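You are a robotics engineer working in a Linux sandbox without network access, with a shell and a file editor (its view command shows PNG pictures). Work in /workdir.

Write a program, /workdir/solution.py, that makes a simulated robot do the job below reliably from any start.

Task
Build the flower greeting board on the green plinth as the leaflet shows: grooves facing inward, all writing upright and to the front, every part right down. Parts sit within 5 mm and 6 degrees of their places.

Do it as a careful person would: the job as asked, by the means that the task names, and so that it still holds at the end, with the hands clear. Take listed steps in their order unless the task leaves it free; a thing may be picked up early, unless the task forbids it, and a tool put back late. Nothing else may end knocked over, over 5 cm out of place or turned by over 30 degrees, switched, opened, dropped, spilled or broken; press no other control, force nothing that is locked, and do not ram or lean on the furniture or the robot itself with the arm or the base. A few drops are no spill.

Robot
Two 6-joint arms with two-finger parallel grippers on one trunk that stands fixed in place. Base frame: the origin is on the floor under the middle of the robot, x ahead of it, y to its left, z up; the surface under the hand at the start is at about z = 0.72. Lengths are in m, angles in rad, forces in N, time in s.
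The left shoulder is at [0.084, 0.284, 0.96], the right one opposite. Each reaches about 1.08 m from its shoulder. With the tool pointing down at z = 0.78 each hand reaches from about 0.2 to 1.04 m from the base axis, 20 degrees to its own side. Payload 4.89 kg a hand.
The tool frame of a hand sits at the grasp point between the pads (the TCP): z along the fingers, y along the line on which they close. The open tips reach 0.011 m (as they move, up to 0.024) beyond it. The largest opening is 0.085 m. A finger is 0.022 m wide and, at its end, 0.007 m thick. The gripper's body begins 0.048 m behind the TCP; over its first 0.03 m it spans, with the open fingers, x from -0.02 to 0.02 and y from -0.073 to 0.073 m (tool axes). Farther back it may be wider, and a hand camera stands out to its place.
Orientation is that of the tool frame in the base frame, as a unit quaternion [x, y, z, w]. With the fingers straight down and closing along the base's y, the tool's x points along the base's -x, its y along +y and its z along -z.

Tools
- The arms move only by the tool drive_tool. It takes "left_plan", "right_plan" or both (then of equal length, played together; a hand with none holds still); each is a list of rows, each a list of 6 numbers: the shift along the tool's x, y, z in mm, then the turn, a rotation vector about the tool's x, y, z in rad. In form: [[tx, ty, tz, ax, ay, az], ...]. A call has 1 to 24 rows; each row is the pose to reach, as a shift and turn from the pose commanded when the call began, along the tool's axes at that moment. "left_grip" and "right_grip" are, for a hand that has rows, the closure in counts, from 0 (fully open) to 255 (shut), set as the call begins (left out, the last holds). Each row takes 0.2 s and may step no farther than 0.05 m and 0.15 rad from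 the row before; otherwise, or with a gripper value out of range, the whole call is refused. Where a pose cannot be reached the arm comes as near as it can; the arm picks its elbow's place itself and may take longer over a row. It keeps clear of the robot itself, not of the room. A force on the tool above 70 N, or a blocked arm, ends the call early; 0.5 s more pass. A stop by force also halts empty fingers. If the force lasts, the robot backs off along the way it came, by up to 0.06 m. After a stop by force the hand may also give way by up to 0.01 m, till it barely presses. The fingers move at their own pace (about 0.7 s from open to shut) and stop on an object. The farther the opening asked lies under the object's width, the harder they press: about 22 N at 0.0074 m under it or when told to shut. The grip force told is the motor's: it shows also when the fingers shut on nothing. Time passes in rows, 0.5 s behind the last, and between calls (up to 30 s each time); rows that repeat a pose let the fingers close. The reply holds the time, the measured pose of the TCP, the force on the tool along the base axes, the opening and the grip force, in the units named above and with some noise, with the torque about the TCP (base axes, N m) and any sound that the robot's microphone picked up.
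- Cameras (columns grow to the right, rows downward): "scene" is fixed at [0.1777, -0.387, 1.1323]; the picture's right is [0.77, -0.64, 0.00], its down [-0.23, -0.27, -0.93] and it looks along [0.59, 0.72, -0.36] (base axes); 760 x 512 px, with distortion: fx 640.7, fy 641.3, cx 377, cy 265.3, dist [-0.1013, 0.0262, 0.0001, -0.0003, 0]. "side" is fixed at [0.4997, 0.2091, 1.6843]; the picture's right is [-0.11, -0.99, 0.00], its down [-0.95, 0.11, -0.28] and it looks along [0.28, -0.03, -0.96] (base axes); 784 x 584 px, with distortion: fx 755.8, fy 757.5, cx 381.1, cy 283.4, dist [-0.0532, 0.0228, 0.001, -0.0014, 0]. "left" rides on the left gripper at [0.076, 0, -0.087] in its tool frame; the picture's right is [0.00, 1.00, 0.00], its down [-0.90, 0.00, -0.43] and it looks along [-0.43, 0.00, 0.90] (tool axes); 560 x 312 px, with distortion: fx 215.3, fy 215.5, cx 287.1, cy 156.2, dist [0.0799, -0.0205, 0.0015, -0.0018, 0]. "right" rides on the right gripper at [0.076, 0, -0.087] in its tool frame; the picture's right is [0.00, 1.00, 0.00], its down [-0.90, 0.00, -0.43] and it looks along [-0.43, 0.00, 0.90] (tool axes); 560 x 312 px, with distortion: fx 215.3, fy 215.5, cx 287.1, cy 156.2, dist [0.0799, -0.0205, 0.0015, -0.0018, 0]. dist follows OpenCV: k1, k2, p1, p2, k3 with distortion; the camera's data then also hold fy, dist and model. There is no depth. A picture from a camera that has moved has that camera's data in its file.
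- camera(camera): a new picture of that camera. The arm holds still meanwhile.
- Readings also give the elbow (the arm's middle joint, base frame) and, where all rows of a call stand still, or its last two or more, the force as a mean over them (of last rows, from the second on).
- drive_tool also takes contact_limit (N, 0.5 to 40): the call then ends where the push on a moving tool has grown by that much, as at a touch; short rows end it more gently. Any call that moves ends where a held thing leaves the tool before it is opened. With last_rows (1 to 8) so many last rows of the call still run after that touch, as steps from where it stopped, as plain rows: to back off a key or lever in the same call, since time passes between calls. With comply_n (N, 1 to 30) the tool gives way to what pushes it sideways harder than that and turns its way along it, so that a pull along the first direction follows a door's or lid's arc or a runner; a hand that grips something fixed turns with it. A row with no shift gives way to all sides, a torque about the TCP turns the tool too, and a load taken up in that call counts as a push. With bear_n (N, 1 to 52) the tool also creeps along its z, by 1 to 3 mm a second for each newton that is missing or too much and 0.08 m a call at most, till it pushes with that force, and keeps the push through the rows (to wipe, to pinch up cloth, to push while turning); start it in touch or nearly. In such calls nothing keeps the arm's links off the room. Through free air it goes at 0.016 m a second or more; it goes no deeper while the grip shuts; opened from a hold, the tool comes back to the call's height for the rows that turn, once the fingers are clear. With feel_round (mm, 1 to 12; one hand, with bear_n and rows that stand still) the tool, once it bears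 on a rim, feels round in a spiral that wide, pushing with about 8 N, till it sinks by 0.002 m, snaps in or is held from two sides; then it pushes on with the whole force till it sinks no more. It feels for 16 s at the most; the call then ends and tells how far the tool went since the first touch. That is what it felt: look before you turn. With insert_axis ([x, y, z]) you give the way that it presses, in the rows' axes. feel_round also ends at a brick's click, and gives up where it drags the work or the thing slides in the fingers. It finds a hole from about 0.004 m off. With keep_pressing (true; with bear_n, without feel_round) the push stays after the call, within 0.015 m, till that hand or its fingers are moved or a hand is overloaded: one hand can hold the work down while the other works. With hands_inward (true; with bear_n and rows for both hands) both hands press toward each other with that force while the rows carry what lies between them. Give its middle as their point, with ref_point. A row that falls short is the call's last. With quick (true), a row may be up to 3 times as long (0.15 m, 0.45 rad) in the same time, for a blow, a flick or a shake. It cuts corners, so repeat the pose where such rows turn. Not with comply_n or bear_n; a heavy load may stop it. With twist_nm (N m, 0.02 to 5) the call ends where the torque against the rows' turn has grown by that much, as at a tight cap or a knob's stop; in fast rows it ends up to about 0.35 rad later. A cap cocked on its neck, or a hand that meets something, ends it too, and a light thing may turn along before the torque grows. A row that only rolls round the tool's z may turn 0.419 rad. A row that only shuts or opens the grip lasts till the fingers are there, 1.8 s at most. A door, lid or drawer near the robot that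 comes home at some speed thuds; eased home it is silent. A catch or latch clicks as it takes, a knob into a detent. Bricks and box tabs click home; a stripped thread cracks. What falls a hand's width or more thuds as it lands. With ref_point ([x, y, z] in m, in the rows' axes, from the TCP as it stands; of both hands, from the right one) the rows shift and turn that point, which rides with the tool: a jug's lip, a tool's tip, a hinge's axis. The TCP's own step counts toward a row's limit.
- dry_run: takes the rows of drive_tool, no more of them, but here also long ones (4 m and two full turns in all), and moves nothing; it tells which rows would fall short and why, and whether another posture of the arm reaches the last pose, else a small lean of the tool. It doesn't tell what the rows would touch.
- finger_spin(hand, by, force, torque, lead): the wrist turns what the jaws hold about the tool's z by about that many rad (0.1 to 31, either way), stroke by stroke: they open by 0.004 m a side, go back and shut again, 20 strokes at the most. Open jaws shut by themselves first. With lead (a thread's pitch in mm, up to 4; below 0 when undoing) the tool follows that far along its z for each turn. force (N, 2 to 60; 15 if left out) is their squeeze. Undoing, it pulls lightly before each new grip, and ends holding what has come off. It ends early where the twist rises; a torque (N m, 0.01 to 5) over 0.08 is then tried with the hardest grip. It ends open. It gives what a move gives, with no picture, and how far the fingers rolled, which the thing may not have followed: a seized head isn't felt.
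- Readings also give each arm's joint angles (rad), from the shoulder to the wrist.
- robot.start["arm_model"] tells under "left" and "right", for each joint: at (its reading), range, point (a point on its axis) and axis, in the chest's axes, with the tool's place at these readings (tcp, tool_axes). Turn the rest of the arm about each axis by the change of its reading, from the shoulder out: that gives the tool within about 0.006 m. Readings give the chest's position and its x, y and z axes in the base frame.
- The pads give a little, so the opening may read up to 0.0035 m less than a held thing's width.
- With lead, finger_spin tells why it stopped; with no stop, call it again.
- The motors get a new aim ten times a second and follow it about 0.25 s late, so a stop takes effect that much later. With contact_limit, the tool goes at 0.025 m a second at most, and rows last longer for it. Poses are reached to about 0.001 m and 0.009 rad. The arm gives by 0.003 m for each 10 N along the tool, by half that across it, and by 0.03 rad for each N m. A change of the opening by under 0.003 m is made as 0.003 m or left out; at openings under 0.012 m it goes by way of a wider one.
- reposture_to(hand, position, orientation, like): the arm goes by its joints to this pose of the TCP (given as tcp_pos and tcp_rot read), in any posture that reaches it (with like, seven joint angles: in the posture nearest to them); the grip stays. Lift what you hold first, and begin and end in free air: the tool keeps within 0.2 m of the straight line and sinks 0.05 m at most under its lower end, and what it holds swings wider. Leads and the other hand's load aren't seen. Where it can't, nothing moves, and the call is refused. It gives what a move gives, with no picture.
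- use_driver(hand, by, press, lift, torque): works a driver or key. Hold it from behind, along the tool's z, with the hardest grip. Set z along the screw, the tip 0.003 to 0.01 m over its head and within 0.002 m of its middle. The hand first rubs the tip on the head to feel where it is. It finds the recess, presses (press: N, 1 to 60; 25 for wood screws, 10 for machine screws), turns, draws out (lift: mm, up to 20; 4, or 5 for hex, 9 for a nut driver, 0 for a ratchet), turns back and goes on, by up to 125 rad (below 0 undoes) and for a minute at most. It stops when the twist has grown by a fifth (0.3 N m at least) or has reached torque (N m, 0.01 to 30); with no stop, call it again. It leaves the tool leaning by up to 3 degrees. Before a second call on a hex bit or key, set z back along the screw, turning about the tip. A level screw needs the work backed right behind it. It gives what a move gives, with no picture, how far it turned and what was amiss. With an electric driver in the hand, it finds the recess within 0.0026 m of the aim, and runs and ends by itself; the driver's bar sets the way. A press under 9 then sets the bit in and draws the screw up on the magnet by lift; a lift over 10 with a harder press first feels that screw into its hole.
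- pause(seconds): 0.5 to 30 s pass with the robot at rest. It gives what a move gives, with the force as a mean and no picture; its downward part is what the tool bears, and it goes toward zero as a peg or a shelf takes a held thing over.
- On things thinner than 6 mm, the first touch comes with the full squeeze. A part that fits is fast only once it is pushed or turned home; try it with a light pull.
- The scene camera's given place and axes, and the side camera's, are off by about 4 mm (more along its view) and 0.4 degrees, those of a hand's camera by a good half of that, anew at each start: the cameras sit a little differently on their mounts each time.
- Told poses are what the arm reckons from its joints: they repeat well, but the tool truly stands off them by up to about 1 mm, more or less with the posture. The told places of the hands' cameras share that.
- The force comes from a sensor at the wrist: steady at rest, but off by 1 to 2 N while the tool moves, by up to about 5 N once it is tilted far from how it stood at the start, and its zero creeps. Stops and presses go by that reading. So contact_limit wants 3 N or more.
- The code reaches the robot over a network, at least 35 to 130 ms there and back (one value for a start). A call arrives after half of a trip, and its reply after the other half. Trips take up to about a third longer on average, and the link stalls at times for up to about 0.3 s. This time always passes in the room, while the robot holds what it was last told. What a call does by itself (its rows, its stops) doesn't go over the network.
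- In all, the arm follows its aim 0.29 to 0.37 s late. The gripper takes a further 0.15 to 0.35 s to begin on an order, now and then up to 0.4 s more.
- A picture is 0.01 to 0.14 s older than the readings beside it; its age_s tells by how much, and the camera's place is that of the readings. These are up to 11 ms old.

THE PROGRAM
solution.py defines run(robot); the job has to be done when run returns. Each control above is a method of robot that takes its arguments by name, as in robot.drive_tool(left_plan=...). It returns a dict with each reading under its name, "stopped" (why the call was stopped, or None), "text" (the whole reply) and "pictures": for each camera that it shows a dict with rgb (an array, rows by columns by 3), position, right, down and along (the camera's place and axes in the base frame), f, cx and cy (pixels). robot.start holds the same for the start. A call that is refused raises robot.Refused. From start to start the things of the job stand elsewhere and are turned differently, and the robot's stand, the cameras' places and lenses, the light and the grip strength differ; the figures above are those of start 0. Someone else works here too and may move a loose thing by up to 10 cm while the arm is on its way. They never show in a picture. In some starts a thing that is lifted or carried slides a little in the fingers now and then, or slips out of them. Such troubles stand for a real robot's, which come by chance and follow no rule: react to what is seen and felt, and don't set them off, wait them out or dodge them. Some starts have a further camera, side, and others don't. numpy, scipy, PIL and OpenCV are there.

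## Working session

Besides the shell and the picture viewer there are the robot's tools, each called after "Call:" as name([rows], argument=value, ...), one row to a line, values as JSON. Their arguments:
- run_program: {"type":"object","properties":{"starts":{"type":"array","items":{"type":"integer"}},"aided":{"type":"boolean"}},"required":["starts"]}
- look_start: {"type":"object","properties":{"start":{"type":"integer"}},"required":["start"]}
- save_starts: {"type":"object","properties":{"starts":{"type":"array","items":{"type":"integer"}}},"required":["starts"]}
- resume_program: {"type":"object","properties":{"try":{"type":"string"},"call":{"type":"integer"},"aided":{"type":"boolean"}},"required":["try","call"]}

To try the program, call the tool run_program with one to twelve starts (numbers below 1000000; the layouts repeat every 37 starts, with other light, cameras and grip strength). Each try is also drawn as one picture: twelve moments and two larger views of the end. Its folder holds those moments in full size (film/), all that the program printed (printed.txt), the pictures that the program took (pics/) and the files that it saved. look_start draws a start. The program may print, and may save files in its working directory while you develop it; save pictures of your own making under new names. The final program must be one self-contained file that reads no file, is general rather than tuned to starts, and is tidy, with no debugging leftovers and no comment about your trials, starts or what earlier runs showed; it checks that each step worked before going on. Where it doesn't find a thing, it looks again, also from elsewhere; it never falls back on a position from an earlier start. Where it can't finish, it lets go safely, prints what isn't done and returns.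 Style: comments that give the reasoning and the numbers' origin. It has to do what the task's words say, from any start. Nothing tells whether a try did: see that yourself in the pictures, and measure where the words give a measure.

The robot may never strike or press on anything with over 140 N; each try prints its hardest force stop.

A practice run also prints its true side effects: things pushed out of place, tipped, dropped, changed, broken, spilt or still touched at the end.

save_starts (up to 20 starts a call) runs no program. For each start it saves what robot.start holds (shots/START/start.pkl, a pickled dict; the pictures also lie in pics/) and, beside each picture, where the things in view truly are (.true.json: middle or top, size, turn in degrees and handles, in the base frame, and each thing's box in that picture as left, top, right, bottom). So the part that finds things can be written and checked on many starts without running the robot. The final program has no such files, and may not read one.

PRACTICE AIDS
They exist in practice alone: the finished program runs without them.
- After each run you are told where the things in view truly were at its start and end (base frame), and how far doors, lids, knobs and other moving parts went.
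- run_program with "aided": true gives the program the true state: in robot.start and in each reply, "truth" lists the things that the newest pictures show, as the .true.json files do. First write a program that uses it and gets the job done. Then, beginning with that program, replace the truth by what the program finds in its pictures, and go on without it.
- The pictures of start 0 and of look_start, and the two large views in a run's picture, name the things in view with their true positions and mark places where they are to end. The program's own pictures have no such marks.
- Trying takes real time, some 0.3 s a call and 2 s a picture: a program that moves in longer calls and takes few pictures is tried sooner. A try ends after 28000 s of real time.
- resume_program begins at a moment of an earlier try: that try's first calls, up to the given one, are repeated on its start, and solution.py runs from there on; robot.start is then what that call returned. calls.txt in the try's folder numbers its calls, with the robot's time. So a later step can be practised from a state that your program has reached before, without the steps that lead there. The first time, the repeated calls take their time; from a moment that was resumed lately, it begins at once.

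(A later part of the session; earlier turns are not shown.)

```bash
cd /workdir; cat dev/src/90_job.py
```

```text
# ----------------------------------------------------------------------------------------- the job

class Step:
    """A part, its seat in the plinth's frame (mm), and how far it slides down to get there (mm)."""

    def __init__(self, name, shape, place, depth, axes=UPRIGHT):
        self.name, self.part = name, Thing(shape, np.eye(4))
        self.seat, self.depth = pose(np.array(place) / 1000, axes), depth / 1000
        self.between_posts = shape in (RED_PANEL, BLUE_PANEL, CROWN)


def leaflet_steps():
    post_foot, post_top = PLINTH_TOP - SOCKET_DEPTH, PLINTH_TOP - SOCKET_DEPTH + POST_LENGTH
    red_foot, blue_foot = PLINTH_TOP, PLINTH_TOP + PANEL_HEIGHT
    return [Step("left post", POST, (-SOCKET_X, SOCKET_Y, post_foot), SOCKET_DEPTH),
            Step("right post", POST, (SOCKET_X, SOCKET_Y, post_foot), SOCKET_DEPTH, turn(Z, np.pi)),
            Step("red panel", RED_PANEL, (0, SOCKET_Y, red_foot), post_top - red_foot),
            Step("blue panel", BLUE_PANEL, (0, SOCKET_Y, blue_foot), post_top - blue_foot),
            Step("crown", CROWN, (0, SOCKET_Y, post_top - CROWN_DEPTH), CROWN_DEPTH),
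            Step("left posy", POSY, (-HOLE_X, HOLE_Y, PLINTH_TOP - HOLE_DEPTH), HOLE_DEPTH),
            Step("right posy", POSY, (HOLE_X, HOLE_Y, PLINTH_TOP - HOLE_DEPTH), HOLE_DEPTH),
            Step("name card", CARD, (0, SLOT_Y, PLINTH_TOP - SLOT_DEPTH), SLOT_DEPTH)]


HOVER = 0.018    # a held part is measured this far above the mouth that it goes into
DOUBT = 0.002    # how well the things next to the fingers are known
HAND_OVER = 6.0  # the cost of passing a part on: more than any direct way


def held_belief(arm):
    """A held part can slide along the pads and swing between them; across them it has little room."""
    pads = arm.tool @ pose((tip_reach(arm.gap) - 0.012) * Z)
    wobble = 0.08 if arm.held.shape is POSY else 0.025
    return arm.held, pads, (0.004, 0.001, 0.004, wobble, 0.1, wobble)


class Job:
    def __init__(self, robot):
        self.rig = Rig(robot)
        self.finder, self.plinth, self.steps = Finder(self.rig), Thing(PLINTH, np.eye(4)), leaflet_steps()
        self.done, self.leans = [], []

    @property
    def room(self):
        return self.rig.room

    # ---- the plinth

    def find_plinth(self):
        """Finds the plinth anew. With parts built in, it is the whole that is looked for."""
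        if not self.done:
            self.finder.find(self.plinth, height=0.07)
            if not self.plinth.sides_known:
                raise PlinthMoved("the plinth's front cannot be told")
            return
        members = [self.plinth] + [step.part for step in self.done]
        solids = PLINTH.solids + [solid.at(step.seat) for step in self.done for solid in step.part.shape.solids]
        boxes = sum((step.part.shape.boxes.at(step.seat) for step in self.done), PLINTH.boxes)
        board = Thing(Shape("board", solids, boxes, [UPRIGHT]), self.plinth.frame)
        self.room.things = [thing for thing in self.room.things if thing not in members] + [board]
        try:
            views = self.finder.find(board)
            self.plinth.frame = board.frame
        except Trouble as trouble:
            raise PlinthMoved(trouble)
        finally:
            self.room.things = [thing for thing in self.room.things if thing is not board] + members
            self.seat_built_parts()
        fit([resting(self.plinth)], views, self.room.furnishings(self.plinth))
        self.seat_built_parts()

    def seat_built_parts(self):
        for step in self.done:
            step.part.frame = self.plinth.frame @ step.seat

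    def check_plinth(self, views, before):
        if self.finder.has_moved(self.plinth, before, views):
            self.seat_built_parts()
            raise PlinthMoved("the plinth is not where it was")

    def calibrate(self):
        """Finds out how the cameras sit: seen from all sides, the plinth must come out in one place."""
        self.find_plinth()
        views = [view for arm in self.rig.arms for view in self.rig.looks_at(
            4, self.plinth.points, viewing_distance(PLINTH), [arm], ignoring=[self.plinth])]
        blockers = self.room.furnishings(self.plinth)
        fit([resting(self.plinth)], views, blockers)
        if any(self.plinth.belied_by([view]) for view in views):
            raise Trouble("the plinth has moved")
        fit([resting(self.plinth)], views + self.rig.fixed_views(), blockers, calibrate=True)

    def fit_with_board(self, beliefs, views, leans=()):
        """Fits parts together with the plinth, which cancels the cameras' errors between them. For each of
        the `leans`, a post is fitted along: it can do no more than tilt in its socket, from that pose."""
        beliefs = [*beliefs, resting(self.plinth)]
        for step, (lean, spread) in zip(self.steps, leans):
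            step.part.frame = self.plinth.frame @ lean
            socket = step.part.frame @ pose(SOCKET_DEPTH / 2000 * Z)
            beliefs.append((step.part, socket, (0.0005, 0.0005, 0.0003, spread, spread, 0.01)))
        fit(beliefs, views, self.room.furnishings(*(belief[0] for belief in beliefs)))

    def measure_posts(self):
        """Their tops may stand some 5 mm off, more than a groove or the crown takes up. It needs looks from
        several sides to tell."""
        before, posts = self.plinth.frame, [step.part for step in self.steps[:2]]
        points = np.concatenate([thing.points for thing in (self.plinth, *posts)])
        views = self.rig.looks_at(3, points, 0.27, self.rig.arms, ignoring=[self.plinth, *posts]) + self.rig.fixed_views()
        for _ in range(2):  # the second time round, the sockets are where the plinth was found
            self.fit_with_board([], views, [(step.seat, 0.015) for step in self.steps[:2]])
        self.check_plinth(views, before)
        self.leans = [(inverse(self.plinth.frame) @ post.frame, 0.008) for post in posts]

    def seats(self, step):
        return self.plinth.frame @ step.seat @ step.part.shape.symmetry

    def entry(self, step, seat):
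        """The seat, moved so that the part meets its mouth: posts have play, so their tops are taken as seen."""
        if not step.between_posts:
            return seat
        left, right = (apply(each.part.frame, POST_LENGTH / 1000 * Z) for each in self.steps[:2])
        along = unit((right - left) * (1, 1, 0))
        along *= np.sign(along @ seat[:3, 0])
        return pose((*(left + right)[:2] / 2, seat[2, 3]), np.c_[along, np.cross(Z, along), Z])

    def sits(self, step, views):
        """Whether the views show the part right down in its seat and the right way round.
        The limits are a little tighter than the task's 5 mm and 6 degrees."""
        shape = step.part.shape
        probe = Thing(shape, self.plinth.frame @ step.seat)
        self.room.things.remove(step.part)
        self.fit_with_board([(probe, probe.frame, SWAY)], views)
        self.room.things.append(step.part)
        seat = self.plinth.frame @ step.seat
        foot = shape.corners[shape.corners[:, 2] < 0.001]
        off = apply(probe.frame, foot) - apply(seat, foot)
        lean = np.arccos(min(probe.frame[2, 2], 1))
        scores = side_scores(probe, views, self.room.furnishings(step.part)) if len(shape.marks) else [0]
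        good = (probe.match() > FOUND and np.linalg.norm(off[:, :2], axis=1).max() < 0.0045
                and off[:, 2].mean() < 0.0025 and lean < 0.1 and max(scores) - scores[0] < 0.3)
        if good:
            step.part.frame = probe.frame
        return good

    # ---- taking a part

    def placing_costs(self, arm, step):
        """What each grasp would cost this arm at the seat."""
        tools, widths, _ = grasps_of(step.part.shape)
        return awkwardness(arm, self.seats(step)[:, None] @ tools, widths, step.depth + HOVER,
                           self.room.obstacles(step.part, doubt=DOUBT))

    def wishes(self, arm, step):
        """What each grasp is worth to an arm that takes the part over; one that can't place it passes it back."""
        return np.minimum(self.placing_costs(arm, step).min(0), HAND_OVER) + grasps_of(step.part.shape)[2]

    def pick_choices(self, step, lift):
        """Grasps, the cheapest first, with which the part can be lifted and then placed or passed on."""
        rig, part = self.rig, step.part
        tools, widths, own_costs = grasps_of(part.shape)
        grasps, choices = part.shape.symmetry[:, None] @ tools, []
        placing = {arm: self.placing_costs(arm, step) for arm in rig.arms}
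        for arm in rig.arms:
            costs = awkwardness(arm, part.frame @ grasps, widths, lift, self.room.obstacles(part, doubt=DOUBT))
            passing = HAND_OVER * (1 if np.isfinite(placing[rig.other(arm)]).any() else 2) + rig.random.random(len(tools))
            onward = np.minimum(placing[arm].min(0), passing) if part.sides_known else passing
            costs += own_costs + onward + 0.1 * rig.random.random(costs.shape)
            choices += [(costs[s, i], arm, s, i, onward[i] < passing[i]) for s, i in np.argwhere(np.isfinite(costs))]
        for _, arm, s, i, direct in sorted(choices, key=lambda choice: choice[0])[:25]:
            grasp, width, hold = grasps[s, i], widths[i], inverse(grasps[s, i])
            if direct:
                goal = shifted(self.seats(step)[placing[arm][:, i].argmin()] @ tools[i], (step.depth + HOVER) * Z)
            else:
                taker_costs = np.minimum(placing[rig.other(arm)].min(0), HAND_OVER) + own_costs
                goal = next((frame @ grasp for frame, _, _ in meetings(rig, arm, hold, width, part, taker_costs)), None)
            carried = hand_boxes(width) + part.shape.boxes.at(hold)
            if goal is not None and rig.way(arm, shifted(part.frame @ grasp, lift * Z), goal, carried,
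                                            self.room.obstacles(part), part, hold):
                yield arm, grasp, width

    def reach_for(self, arm, part, grasp, width, afterwards=()):
        """Brings the open hand to a short way before the grasp; returns whether there was a way."""
        rig, opening = self.rig, opening_for(width)
        if arm.gap > opening + 0.003:
            rig.grip(arm, opening)
        if not rig.go(arm, drawn_back(part.frame @ grasp), afterwards, other_stays=bool(rig.other(arm).held)):
            return False
        if arm.gap < opening - 0.003:
            rig.grip(arm, opening)
        return True

    def close_on(self, arm, part, grasp, width):
        """Moves in by feel, shuts, and checks by the opening that the part is between the pads."""
        rig, tool = self.rig, part.frame @ grasp
        try:
            if rig.drive(arm, [drawn_back(tool), tool], 0.005, touch=6) and apart(arm.tool, tool)[0] > 0.004:
                raise Trouble(f"the fingers met something on their way to the {part.shape.name}")
            if tool[2, 2] < -0.98 and part.boxes.highest - tool[2, 3] + tip_reach(width) < 0.007:
                # A thin part: the tips feel for what it lies on, and allow for growing longer as they shut.
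                rig.drive(arm, [drawn_back(tool, -0.012)], 0.001, touch=4)
                rig.drive(arm, [drawn_back(arm.tool, tip_reach(width) - tip_reach(arm.gap))], 0.002)
            rig.grip(arm, width - 0.01)  # 7.4 mm under the width gives the full squeeze
            if abs(arm.gap - width) > min(0.006, 0.7 * width):
                rig.grip(arm, opening_for(width))
                raise Trouble(f"the fingers missed the {part.shape.name}")
        except Trouble:
            rig.drive(arm, [drawn_back(arm.tool)], 0.01)
            raise
        arm.held, part.frame = part, arm.tool @ inverse(grasp)

    def pick(self, step, views):
        """Takes the part and lifts it clear; returns the arm."""
        rig, part, lift = self.rig, step.part, lift_for(step.part, self.room)
        for arm, grasp, width in self.pick_choices(step, lift):
            tool = part.frame @ grasp
            if self.reach_for(arm, part, grasp, width, [tool, shifted(tool, lift * Z)]):
                last, before = [rig.look(name) for name in rig.cameras], part.frame
                fit([(part, before, SWAY)], views + last, self.room.furnishings(part), reach=4)
                if self.finder.has_moved(part, before, last):
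                    raise Trouble(f"the {part.shape.name} has moved")
                self.close_on(arm, part, grasp, width)
                self.lift(arm, shifted(arm.tool, lift * Z))
                return arm
        raise Trouble(f"no hand can take the {part.shape.name} where it is")

    def lift(self, arm, tool):
        """Draws the held part out by feel. If it is jammed, the whole board (7 N) would come along, so
        then it is put back and let go."""
        low, name = arm.tool, arm.held.shape.name
        if self.rig.drive(arm, [tool], 0.005, touch=4.5):
            self.rig.drive(arm, [low], 0.005, touch=8)
            self.let_go(arm)
            raise Trouble(f"the {name} is stuck")

    def let_go(self, arm):
        width, arm.held = arm.gap, None
        self.rig.grip(arm, opening_for(width))
        self.rig.drive(arm, [drawn_back(arm.tool)], 0.01)

    # ---- a part in the hand

    def gauge(self, arm, views, fitter):
        """Measures how the part lies in the fingers. If it has slid too far for its edges to be found,
        the pose along the pads that covers most of its colours is the start instead."""
        part, (_, pads, spread) = arm.held, held_belief(arm)
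        expected = part.frame
        steps = self.rig.random.normal(0, 1, (1500, 6)) * np.multiply(spread, (2, 0, 2, 1, 3, 1))
        steps[::4, 0] *= 4  # a long part may also have been taken off its middle
        slid = np.array([nudged(pads, step) for step in steps]) @ inverse(pads) @ expected
        results = []
        for part.frame, charge in ((expected, 0), (slid[Search(part, views, self.room, 2).score(slid).argmax()], 0.05)):
            fitter(held_belief(arm))
            results.append((part.match() - charge, part.frame, part.shown))
        _, part.frame, part.shown = max(results, key=lambda result: result[0])
        fitter(held_belief(arm))
        if part.match() < FOUND - 0.1:
            part.frame = expected
            raise Trouble(f"the {part.shape.name} cannot be made out in the fingers")

    def inspect(self, arm):
        """Has the other hand look at the held part."""
        part = arm.held
        views = [self.rig.look(arm.name)] + self.finder.look_closely(part, 2)
        self.gauge(arm, views, lambda belief: fit([belief], views, self.room.furnishings(part)))
        if not part.sides_known:
            self.finder.tell_sides(part, views, lambda: held_belief(arm))

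    def hand_over(self, giver, step):
        """Passes the part to the other hand, unless a look at it shows that the giver can place it after all.
        Returns the arm that holds it."""
        rig, part, taker = self.rig, step.part, self.rig.other(giver)
        wishes = self.wishes(taker, step)

        def options():
            return itertools.islice(meetings(rig, giver, giver.hold, giver.gap, part, wishes), 6)

        for _ in range(3):
            if not any(rig.go(giver, frame @ inverse(giver.hold)) for frame, _, _ in options()):
                break
            self.inspect(giver)
            if not part.sides_known:
                continue
            if self.hover_choices(giver, step):
                return giver
            for frame, grasp, width in options():
                if np.allclose(frame, part.frame) and self.reach_for(taker, part, grasp, width):
                    self.close_on(taker, part, grasp, width)
                    self.let_go(giver)
                    return taker
        raise Trouble(f"the {part.shape.name} cannot be passed to the other hand")

    def hover_choices(self, arm, step):
        """Which of the seats the arm can reach as it holds the part, the best first. The last 4 mm are left
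        out, since a part drops that far by itself."""
        tools = pose(0.004 * Z) @ self.seats(step) @ inverse(arm.hold)
        costs = awkwardness(arm, tools, arm.gap, step.depth + HOVER - 0.004, self.room.obstacles(step.part))
        return [i for i in np.argsort(costs) if np.isfinite(costs[i])]

    def line_up(self, arm, step, index, watchers, offset):
        """Corrects the hovering part till the pictures show it over its mouth, or that far off it. Returns
        the tool's pose for that at the seat's height, or None if the arm cannot get there."""
        rig = self.rig
        for _ in range(4):
            views, before = [rig.look(name) for name in watchers], self.plinth.frame
            leans = self.leans if step.between_posts else ()
            self.gauge(arm, views, lambda belief: self.fit_with_board([belief], views, leans))
            self.check_plinth(views, before)
            if index not in self.hover_choices(arm, step):
                return None
            tool = shifted(self.entry(step, self.seats(step)[index]) @ inverse(arm.hold), offset)
            hover = shifted(tool, (step.depth + HOVER) * Z)
            distance, angle = apart(arm.tool, hover)
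            rig.drive(arm, [hover], 0.01)
            if distance < 0.004 and angle < 0.04:
                break
        return tool

    def set_in(self, arm, step):
        """Carries the part to its seat and lowers it. Returns the names of the cameras that watched,
        or None if the arm cannot do it with this hold."""
        rig, part, other = self.rig, step.part, self.rig.other(arm)
        for index in self.hover_choices(arm, step)[:4]:
            tool = self.seats(step)[index] @ inverse(arm.hold)
            if rig.go(arm, shifted(tool, (step.depth + HOVER) * Z), [tool, drawn_back(tool)]):
                break
        else:
            return None
        # The part can slide along the pads, which shows best to a camera that looks across them.
        foot = apply(part.frame, part.shape.corners[part.shape.corners[:, 2] < 0.001])
        across, watchers = arm.tool[:3, 1], [arm.name, *(name for name in rig.cameras if name not in HANDS)]
        points = np.r_[foot, foot - HOVER * Z, part.points[::3]]
        if rig.look_at(points, viewing_distance(part.shape), [other], facing=[across, -across], ignoring=[part],
                       avoid=arm.sweep(lines([arm.tool, tool, drawn_back(tool)], 0.04, 0.2))):
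            watchers.append(other.name)
        # The parts slide in with hardly any force, and more only wedges them. So where one does not go
        # in, it is measured again and then tried 2 mm to each side.
        for offset in 0.002 * np.array([0 * X, 0 * X, Y, -Y, X, -X]) @ self.plinth.frame[:3, :3].T:
            tool = self.line_up(arm, step, index, watchers, offset)
            if tool is None:
                return None
            # Once it is in, it heads for its true seat, which sets leaning posts upright.
            seated = self.seats(step)[index] @ inverse(arm.hold) if step.between_posts else tool
            if not rig.drive(arm, [shifted(tool, (step.depth - 0.008) * Z)], 0.002, touch=6):
                rig.drive(arm, [shifted(seated, -0.002 * Z)], 0.004, touch=10)  # 2 mm too low presses with 7 N
            if arm.tool[2, 3] < tool[2, 3] + 0.005:
                self.let_go(arm)
                return watchers
            self.lift(arm, shifted(tool, (step.depth + HOVER) * Z))
        raise PlinthMoved(f"the {step.name} does not go in")

    def set_down(self, arm):
        """Puts the held part on a free spot of the bench, by feel."""
        rig, part, bench = self.rig, arm.held, self.room.bench
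        spots = apply(bench, rig.random.uniform((0.1, 0.08, 0), (0.8, 0.3, 0), (1500, 3)))
        tools = []
        for spot in sorted(spots, key=lambda spot: np.linalg.norm(spot - part.middle)):
            frame = pose(spot, turn(Z, rig.random.uniform(-np.pi, np.pi)) @ rig.random.choice(part.shape.rests))
            frame[:3, 3] -= frame[:3, :3] @ part.shape.middle * (1, 1, 0) + Z * (part.shape.corners @ frame[2, :3]).min()
            tools.append(shifted(frame, 0.02 * Z) @ inverse(arm.hold))
        tools = [tool for tool in tools if tool[2, 2] < -0.3]
        tools = np.array(sorted(tools, key=lambda tool: (tool @ arm.hold)[2, 2] < 0.9)).reshape(-1, 4, 4)  # upright first
        for tool in tools[arm.free(tools, arm.shape, self.room.obstacles(part), 0.018)][:8]:
            if rig.go(arm, tool, [drawn_back(tool)]):
                rig.drive(arm, [shifted(tool, -0.03 * Z)], 0.002, touch=4)
                return self.let_go(arm)
        raise Trouble(f"there is no room to put the {part.shape.name} down")

    # ---- the steps

    def attempt(self, step):
        """One go at a step, from wherever its part is now."""
        part = step.part
        arm = next((arm for arm in self.rig.arms if arm.held is part), None)
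        if not arm:
            if step.between_posts:
                self.measure_posts()
            views = self.finder.find(part)
            if np.linalg.norm(part.middle - apply(self.plinth.frame @ step.seat, part.shape.middle)) < 0.015:
                if self.sits(step, views):
                    return
            arm = self.pick(step, views)
        for _ in range(3):
            watchers = part.sides_known and self.set_in(arm, step)
            if watchers:
                if not self.sits(step, [self.rig.look(name) for name in watchers]):
                    raise Trouble(f"the {step.name} does not seem to sit right")
                return
            arm = self.hand_over(arm, step)
        raise Trouble(f"no hold suits the {step.name}")

    def rise(self):
        """Lifts each hand out of whatever it was close to, as far as it is free to, and opens the empty
        ones, whose fingers would block their cameras' view."""
        for arm in self.rig.arms:
            obstacles = self.room.obstacles(arm.held) + self.rig.other(arm).sweep([self.rig.other(arm).tool])
            poses = line(arm.tool, shifted(arm.tool, 0.06 * Z))
            good, gaps = arm.clearance(poses, arm.shape, obstacles)
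            count = np.cumprod(good & (gaps > min(gaps[0] - 0.001, MARGIN))).sum()
            if count > 1 and gaps[0] < 0.025:
                self.rig.drive(arm, [poses[count - 1]], 0.005, touch=5)
            if not arm.held and arm.gap < 0.05 and arm.free(arm.tool[None], hand_boxes(FULL_GAP), obstacles, 0.005)[0]:
                self.rig.grip(arm, FULL_GAP)

    def persist(self, action, *arguments, tries=8):
        """Repeats an action till it gets through, clearing up after each trouble."""
        trouble, lost, held_through = None, False, 0
        for _ in range(tries):
            try:
                if trouble:
                    self.rise()
                if lost:
                    self.find_plinth()
                lost = False
                for arm in self.rig.arms:
                    if arm.held and held_through >= 3:  # a fresh grasp may do better
                        self.set_down(arm)
                return action(*arguments)
            except Trouble as new:
                trouble, lost = new, lost or isinstance(new, PlinthMoved)
                held_through = held_through + 1 if any(arm.held for arm in self.rig.arms) else 0
                print(f"{trouble}; trying again")
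        raise trouble

    def build(self):
        # Things of one colour mask each other, so the larger ones are looked for first.
        parts = sorted((step.part for step in self.steps), key=lambda part: -part.shape.length)
        self.persist(self.finder.survey, [self.plinth, *parts], tries=3)
        self.persist(self.calibrate)
        for step in self.steps:
            self.persist(self.attempt, step)
            self.done.append(step)
            self.seat_built_parts()

    def withdraw(self):
        """Leaves nothing in the hands, and the hands well clear of the board."""
        for arm in self.rig.arms:
            if arm.held:
                self.set_down(arm)
        board = Boxes.spanning([(-200, -130, 0), (200, 130, 330)]).at(self.plinth.frame)
        for arm in self.rig.arms:
            self.rig.make_way(arm, board + self.rig.other(arm).sweep([self.rig.other(arm).tool]))


def run(robot):
    job = None
    try:
        job = Job(robot)
        job.build()
    except Trouble as trouble:
        print(f"Stopped: {trouble}.")
    if job:
        with contextlib.suppress(Trouble):
            job.withdraw()
    missing = [step.name for step in job.steps if step not in job.done] if job else ["anything"]
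    print(f"Not done: {', '.join(missing)}." if missing else "The board is built.")
```

```bash
cd /workdir; cat dev/src/85_find.py; grep -n "colours\|\.rgb\|robot_ranges\|\.rays" dev/src/50_fit.py dev/src/60_room.py; cat dev/snap.py
```

```text
# ------------------------------------------------------------------------------ keeping track of things

FOUND = 0.45  # share of its outline that a true find shows at the least; false ones stay under 0.35
SWAY = (0.002, 0.002, 0.003, 0.03, 0.03, 0.03)  # for fit(): how far a part may be off once it was measured


def viewing_distance(shape):
    """Near enough for about 1 mm a pixel, far enough to hold the whole thing."""
    return 0.14 + 0.4 * shape.length


class Finder:
    """Finds and measures the things on the bench."""

    def __init__(self, rig):
        self.rig, self.doubted = rig, []

    @property
    def room(self):
        return self.rig.room

    def overview(self, above=0.0):
        """Three pictures each of four stretches of the bench, which reach as far as the arms do.
        One of the three is from the front, which the flat parts face."""
        views, bench, arms = [], self.room.bench, [arm for arm in self.rig.arms if not arm.held]
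        for along in (0.16, 0.36, 0.56, 0.76):
            corners = apply(bench, [(along + dx, 0.17 + dy, 0.02) for dx in (-0.1, 0.1) for dy in (-0.12, 0.12)])
            front = self.rig.looks_at(1, corners, 0.4, arms, facing=[unit(Z - bench[:3, 1])], above=above)
            views += front + self.rig.looks_at(2, corners, 0.4, arms, front, above=above)
        return views

    def survey(self, things):
        """Maps the bench from on high: its edges, the leaflets, these things, and whatever else stands there."""
        views = []
        for freedom in (0, 0, 1):  # each round adds pictures from other places
            views += self.overview()
            self.rig.room = Room(bench_corner(self.rig.first_views + views))
            leaflets = [Thing(LEAFLET, np.eye(4)) for _ in range(2)]  # this kit's, and the next one's
            for thing in leaflets + things:
                found = Search(thing, views[-18:], self.room, freedom).candidates(self.room.scatter())
                if found and found[0].match() > FOUND - 0.05:
                    thing.frame, thing.shown = found[0].frame, found[0].shown
                    self.room.things.append(thing)
                    self.room.stands[thing] = self.room.stand_of(thing)
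            if all(thing in self.room.things for thing in leaflets[:1] + things):
                break
        self.room.note_clutter(views)
        self.room.surveyed = 0.95

    def guesses(self, thing, height):
        """Where the thing may be: where it was, then round about there, then anywhere on the bench.
        Till it is found, the hands keep above the height that it may have."""
        around = thing.middle * (1, 1, 0) + [(dx, dy, BENCH_Z + 0.02) for dx in (-0.1, 0.1) for dy in (-0.1, 0.1)]
        if thing in self.room.things:
            yield thing.frame
        for widely in (False, True):
            arms = [arm for arm in self.rig.arms if not arm.held]
            views = self.overview(height) if widely else self.rig.looks_at(3, around, 0.33, arms, above=height)
            found = [each for freedom in ((0,) if thing.shape.steady else (1, 2)) if views
                     for each in Search(thing, views, self.room, freedom).candidates(self.room.scatter())[:2]]
            found.sort(key=lambda each: -each.match())
            for i, each in enumerate(found):
                if each.match() > 0.25 and all(np.linalg.norm(each.middle - other.middle) > 0.03 for other in found[:i]):
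                    yield each.frame

    def recognise(self, thing, views):
        """Measures the thing in close views, trusting the belief only for where to search. Returns whether
        it is there. Of two poses that fit about as well, the one with less freedom is taken."""
        near = thing.middle + self.rig.random.uniform(-1, 1, (40000, 3)) * (0.03 + 0.6 * thing.shape.length)
        found = []
        for freedom, charge in enumerate((0, 0.03, 0.08)[:1 if thing.shape.steady else 3]):
            search = Search(thing, views, self.room, freedom)
            own = [search.fitted(thing.frame)] if freedom == 2 or freedom == 0 and thing.upright else []
            found += [(each.match() - charge, each) for each in own + search.candidates(near[near[:, 2] > BENCH_Z], 2)]
        best = max(found, key=lambda pair: pair[0])[1]
        thing.frame, thing.shown = best.frame, best.shown
        return thing.match() > FOUND and not any(thing.belied_by([view], 0.22) for view in views)

    def has_moved(self, thing, before, views):
        """After a fit: whether the views belie the thing's place. A place is doubted once only, since
        a poor view would otherwise hold the job up for good."""
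        if not thing.belied_by(views) or any(apart(before, frame)[0] < 0.005 for frame in self.doubted):
            return False
        self.doubted.append(before)
        thing.frame = before
        return True

    def look_closely(self, thing, count, earlier=(), facing=()):
        return self.rig.looks_at(count, thing.points, viewing_distance(thing.shape),
                                 [arm for arm in self.rig.arms if not arm.held], earlier, facing=facing, ignoring=[thing])

    def tell_sides(self, thing, views, belief):
        """Turns the thing's frame to its true likeness. While several are in doubt, the faces that would
        bear their marks are looked at; the pictures are added to the views."""
        blockers = self.room.furnishings(thing)
        for looks_left in (2, 1, 0):
            scores, frames = side_scores(thing, views, blockers), thing.frame @ thing.shape.likeness
            thing.frame, in_doubt = frames[scores.argmax()], frames[scores > scores.max() - 0.15]
            thing.sides_known = len(in_doubt) == 1
            normals = [normal for normal in in_doubt[:, :3, :3] @ thing.shape.marks[0, 3:6] if normal[2] > -0.5]
            if thing.sides_known or not normals or not looks_left:
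                return
            views += self.look_closely(thing, 1, facing=normals)
            fit([belief()], views, blockers)

    def read_print(self, thing, views):
        """For a printed part at first sight: the kit holds it upright, most likely facing out."""
        blockers = self.room.furnishings(thing)
        turns = sorted(thing.frame @ thing.shape.likeness,
                       key=lambda frame: -3 * frame[2, 2] - frame[:3, 1] @ self.room.bench[:3, 1])
        for thing.frame in turns[:2]:
            views += self.look_closely(thing, 1, facing=[-thing.frame[:3, 1]])
            fit([resting(thing)], views, blockers)
            if learn_print(thing, views, blockers):
                return
        thing.frame, thing.sides_known = turns[0], True

    def find(self, thing, height=None):
        """Measures the thing from close by, searching for it if it has moved. Returns the pictures."""
        in_block = thing in self.room.stands and thing in self.room.things and self.room.stands[thing].highest > 0
        for thing.frame in self.guesses(thing, height or thing.shape.size[2] + 0.02):
            if thing not in self.room.things:
                self.room.things.append(thing)
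            views = self.look_closely(thing, 3)
            if views and self.recognise(thing, views):
                if len(thing.shape.marks):
                    self.tell_sides(thing, views, lambda: (thing, thing.frame, SWAY))
                elif len(thing.shape.likeness) > 1:
                    self.read_print(thing, views)
                block = self.room.stand_of(thing)
                if in_block and block.highest and self.room.stands[thing].distance(thing.frame[:3, 3]) < 0:
                    self.room.stands[thing] = block
                self.room.clear_away(thing)
                return views
            self.room.things.remove(thing)
        raise Trouble(f"the {thing.shape.name} is nowhere to be seen")
dev/src/50_fit.py:39:    def find_edges(self, colours, reach):
dev/src/50_fit.py:48:        rgb = np.stack([along_lines(self.view.rgb, channel) for channel in range(3)], -1)
dev/src/50_fit.py:49:        own = np.max([along_lines(self.view.colours, colour[:, None]) for colour in colours.T], axis=0)
dev/src/50_fit.py:140:    green = ndimage.map_coordinates(view.rgb[..., 1], view.project(points)[0].T[::-1], order=1, mode="nearest")
dev/src/60_room.py:16:        lit = ramp(view.rgb[row, column, 1], 0.35, 0.55)  # the bench's edge and legs are darker
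dev/src/60_room.py:17:        wood += view.colours[row, column, COLOURS.index("wood")] * lit * shown
dev/src/60_room.py:74:            other = ndimage.binary_opening(view.colours[..., COLOURS.index("wood")] < 0.3, np.ones((2, 2)))
dev/src/60_room.py:78:            filled += shown & ndimage.binary_dilation(other & on_bench & (view.robot_ranges > 8), iterations=4)[row, column]
dev/src/60_room.py:92:    """Looks for a shape by colour: that pose is best whose faces cover most of their own colours.
dev/src/60_room.py:99:        self.colours, self.channel = np.unique(self.shape.patches[:, 7].astype(int), return_inverse=True)
dev/src/60_room.py:106:        """Evidence for each of the shape's colours, -1 to 1; at most 0 where something known has it."""
dev/src/60_room.py:108:        for colour in self.colours:
dev/src/60_room.py:109:            name, layer = COLOURS[colour], view.colours[..., colour]
dev/src/60_room.py:110:            alike = sum((t.boxes for t in self.known if name in t.shape.colours), Boxes())
dev/src/60_room.py:113:            if name in LEAFLET.colours:
dev/src/60_room.py:139:        """Clusters of the points that the views agree to have one of the colours, the surest first."""
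"""Run(name).at(call,what) -> job,args : the program's state at a moment of a try"""
import io
from data import *
np.set_printoptions(suppress=True,linewidth=170,precision=2)
class Run:
    def __init__(s,name):
        s.dir=glob.glob(f'/workdir/runs/{name}*')[0] if '_' in name else glob.glob(f'/workdir/runs/{name}_*')[0]
        s.L=pickle.load(open(s.dir+'/log.pkl','rb')); s.snaps,s.views,s.start=pickle.load(open(s.dir+'/snaps.pkl','rb'))
    def list(s,what=None): return [(c,n) for c,n,_ in s.snaps if what in(None,n)]
    def truth(s,v): return s.L[s.views[v.src][1]].get('truth',[]) if s.views[v.src][1]>=0 else []
    def at(s,call,what):
        blob=[b for c,n,b in s.snaps if n==what and c<=call][-1]; made={}; run=s
        class U(pickle.Unpickler):
            def persistent_load(u,pid):
                k,x=pid
                if k=='class': return getattr(S,x)
                if k=='shape': return [v for v in vars(S).values() if isinstance(v,S.Shape) and v.name==x][0]
                if k=='robot': return None
                if x not in made: made[x]=object.__new__(LazyView); made[x].src=x
                return made[x]
        job,args,marks=U(io.BytesIO(blob)).load()
        for v in vars(S).values():
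            if isinstance(v,S.Shape): v.marks=marks[v.name]
        for a in job.rig.arms: a.linkage=S.Linkage(s.start['arm_model'][a.name],s.start['chest position'])
        for v in made.values(): v.__dict__['_mk']=(s,job.rig.cameras); v.camera=job.rig.cameras[s.views[v.src][0]]
        return job,args
class LazyView(S.View):
    def __getattr__(v,a):
        if a.startswith('_') or '_mk' not in v.__dict__: raise AttributeError(a)
        run,cams=v.__dict__.pop('_mk'); name,i,f,h,gain=run.views[v.src]
        pic=run.start['pictures'][name] if i<0 else run.L[i]['pictures'][name]; cam=cams[name]; keep=cam.gain,cam.wood_pixels,cam.error
        cam.gain,cam.wood_pixels=gain,1e9; S.View.__init__(v,cam,pic,S.Boxes(f,h)); cam.gain,cam.wood_pixels,_=keep
        v.call=0 if i<0 else run.L[i]['call']
        return getattr(v,a)
def show(ims,cols=None,width=1500):
    rows=[]; cur=[]
    for im in ims:
        if im.size==0: continue
        if cur and sum(i.shape[1]+4 for i in cur)+im.shape[1]>width: rows.append(strip(cur)); cur=[]
        cur.append(im)
    rows.append(strip(cur)); w=max(r.shape[1] for r in rows)
    cv2.imwrite('/workdir/v.png',np.vstack([cv2.copyMakeBorder(r,0,4,0,w-r.shape[1],0) for r in rows]))
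```

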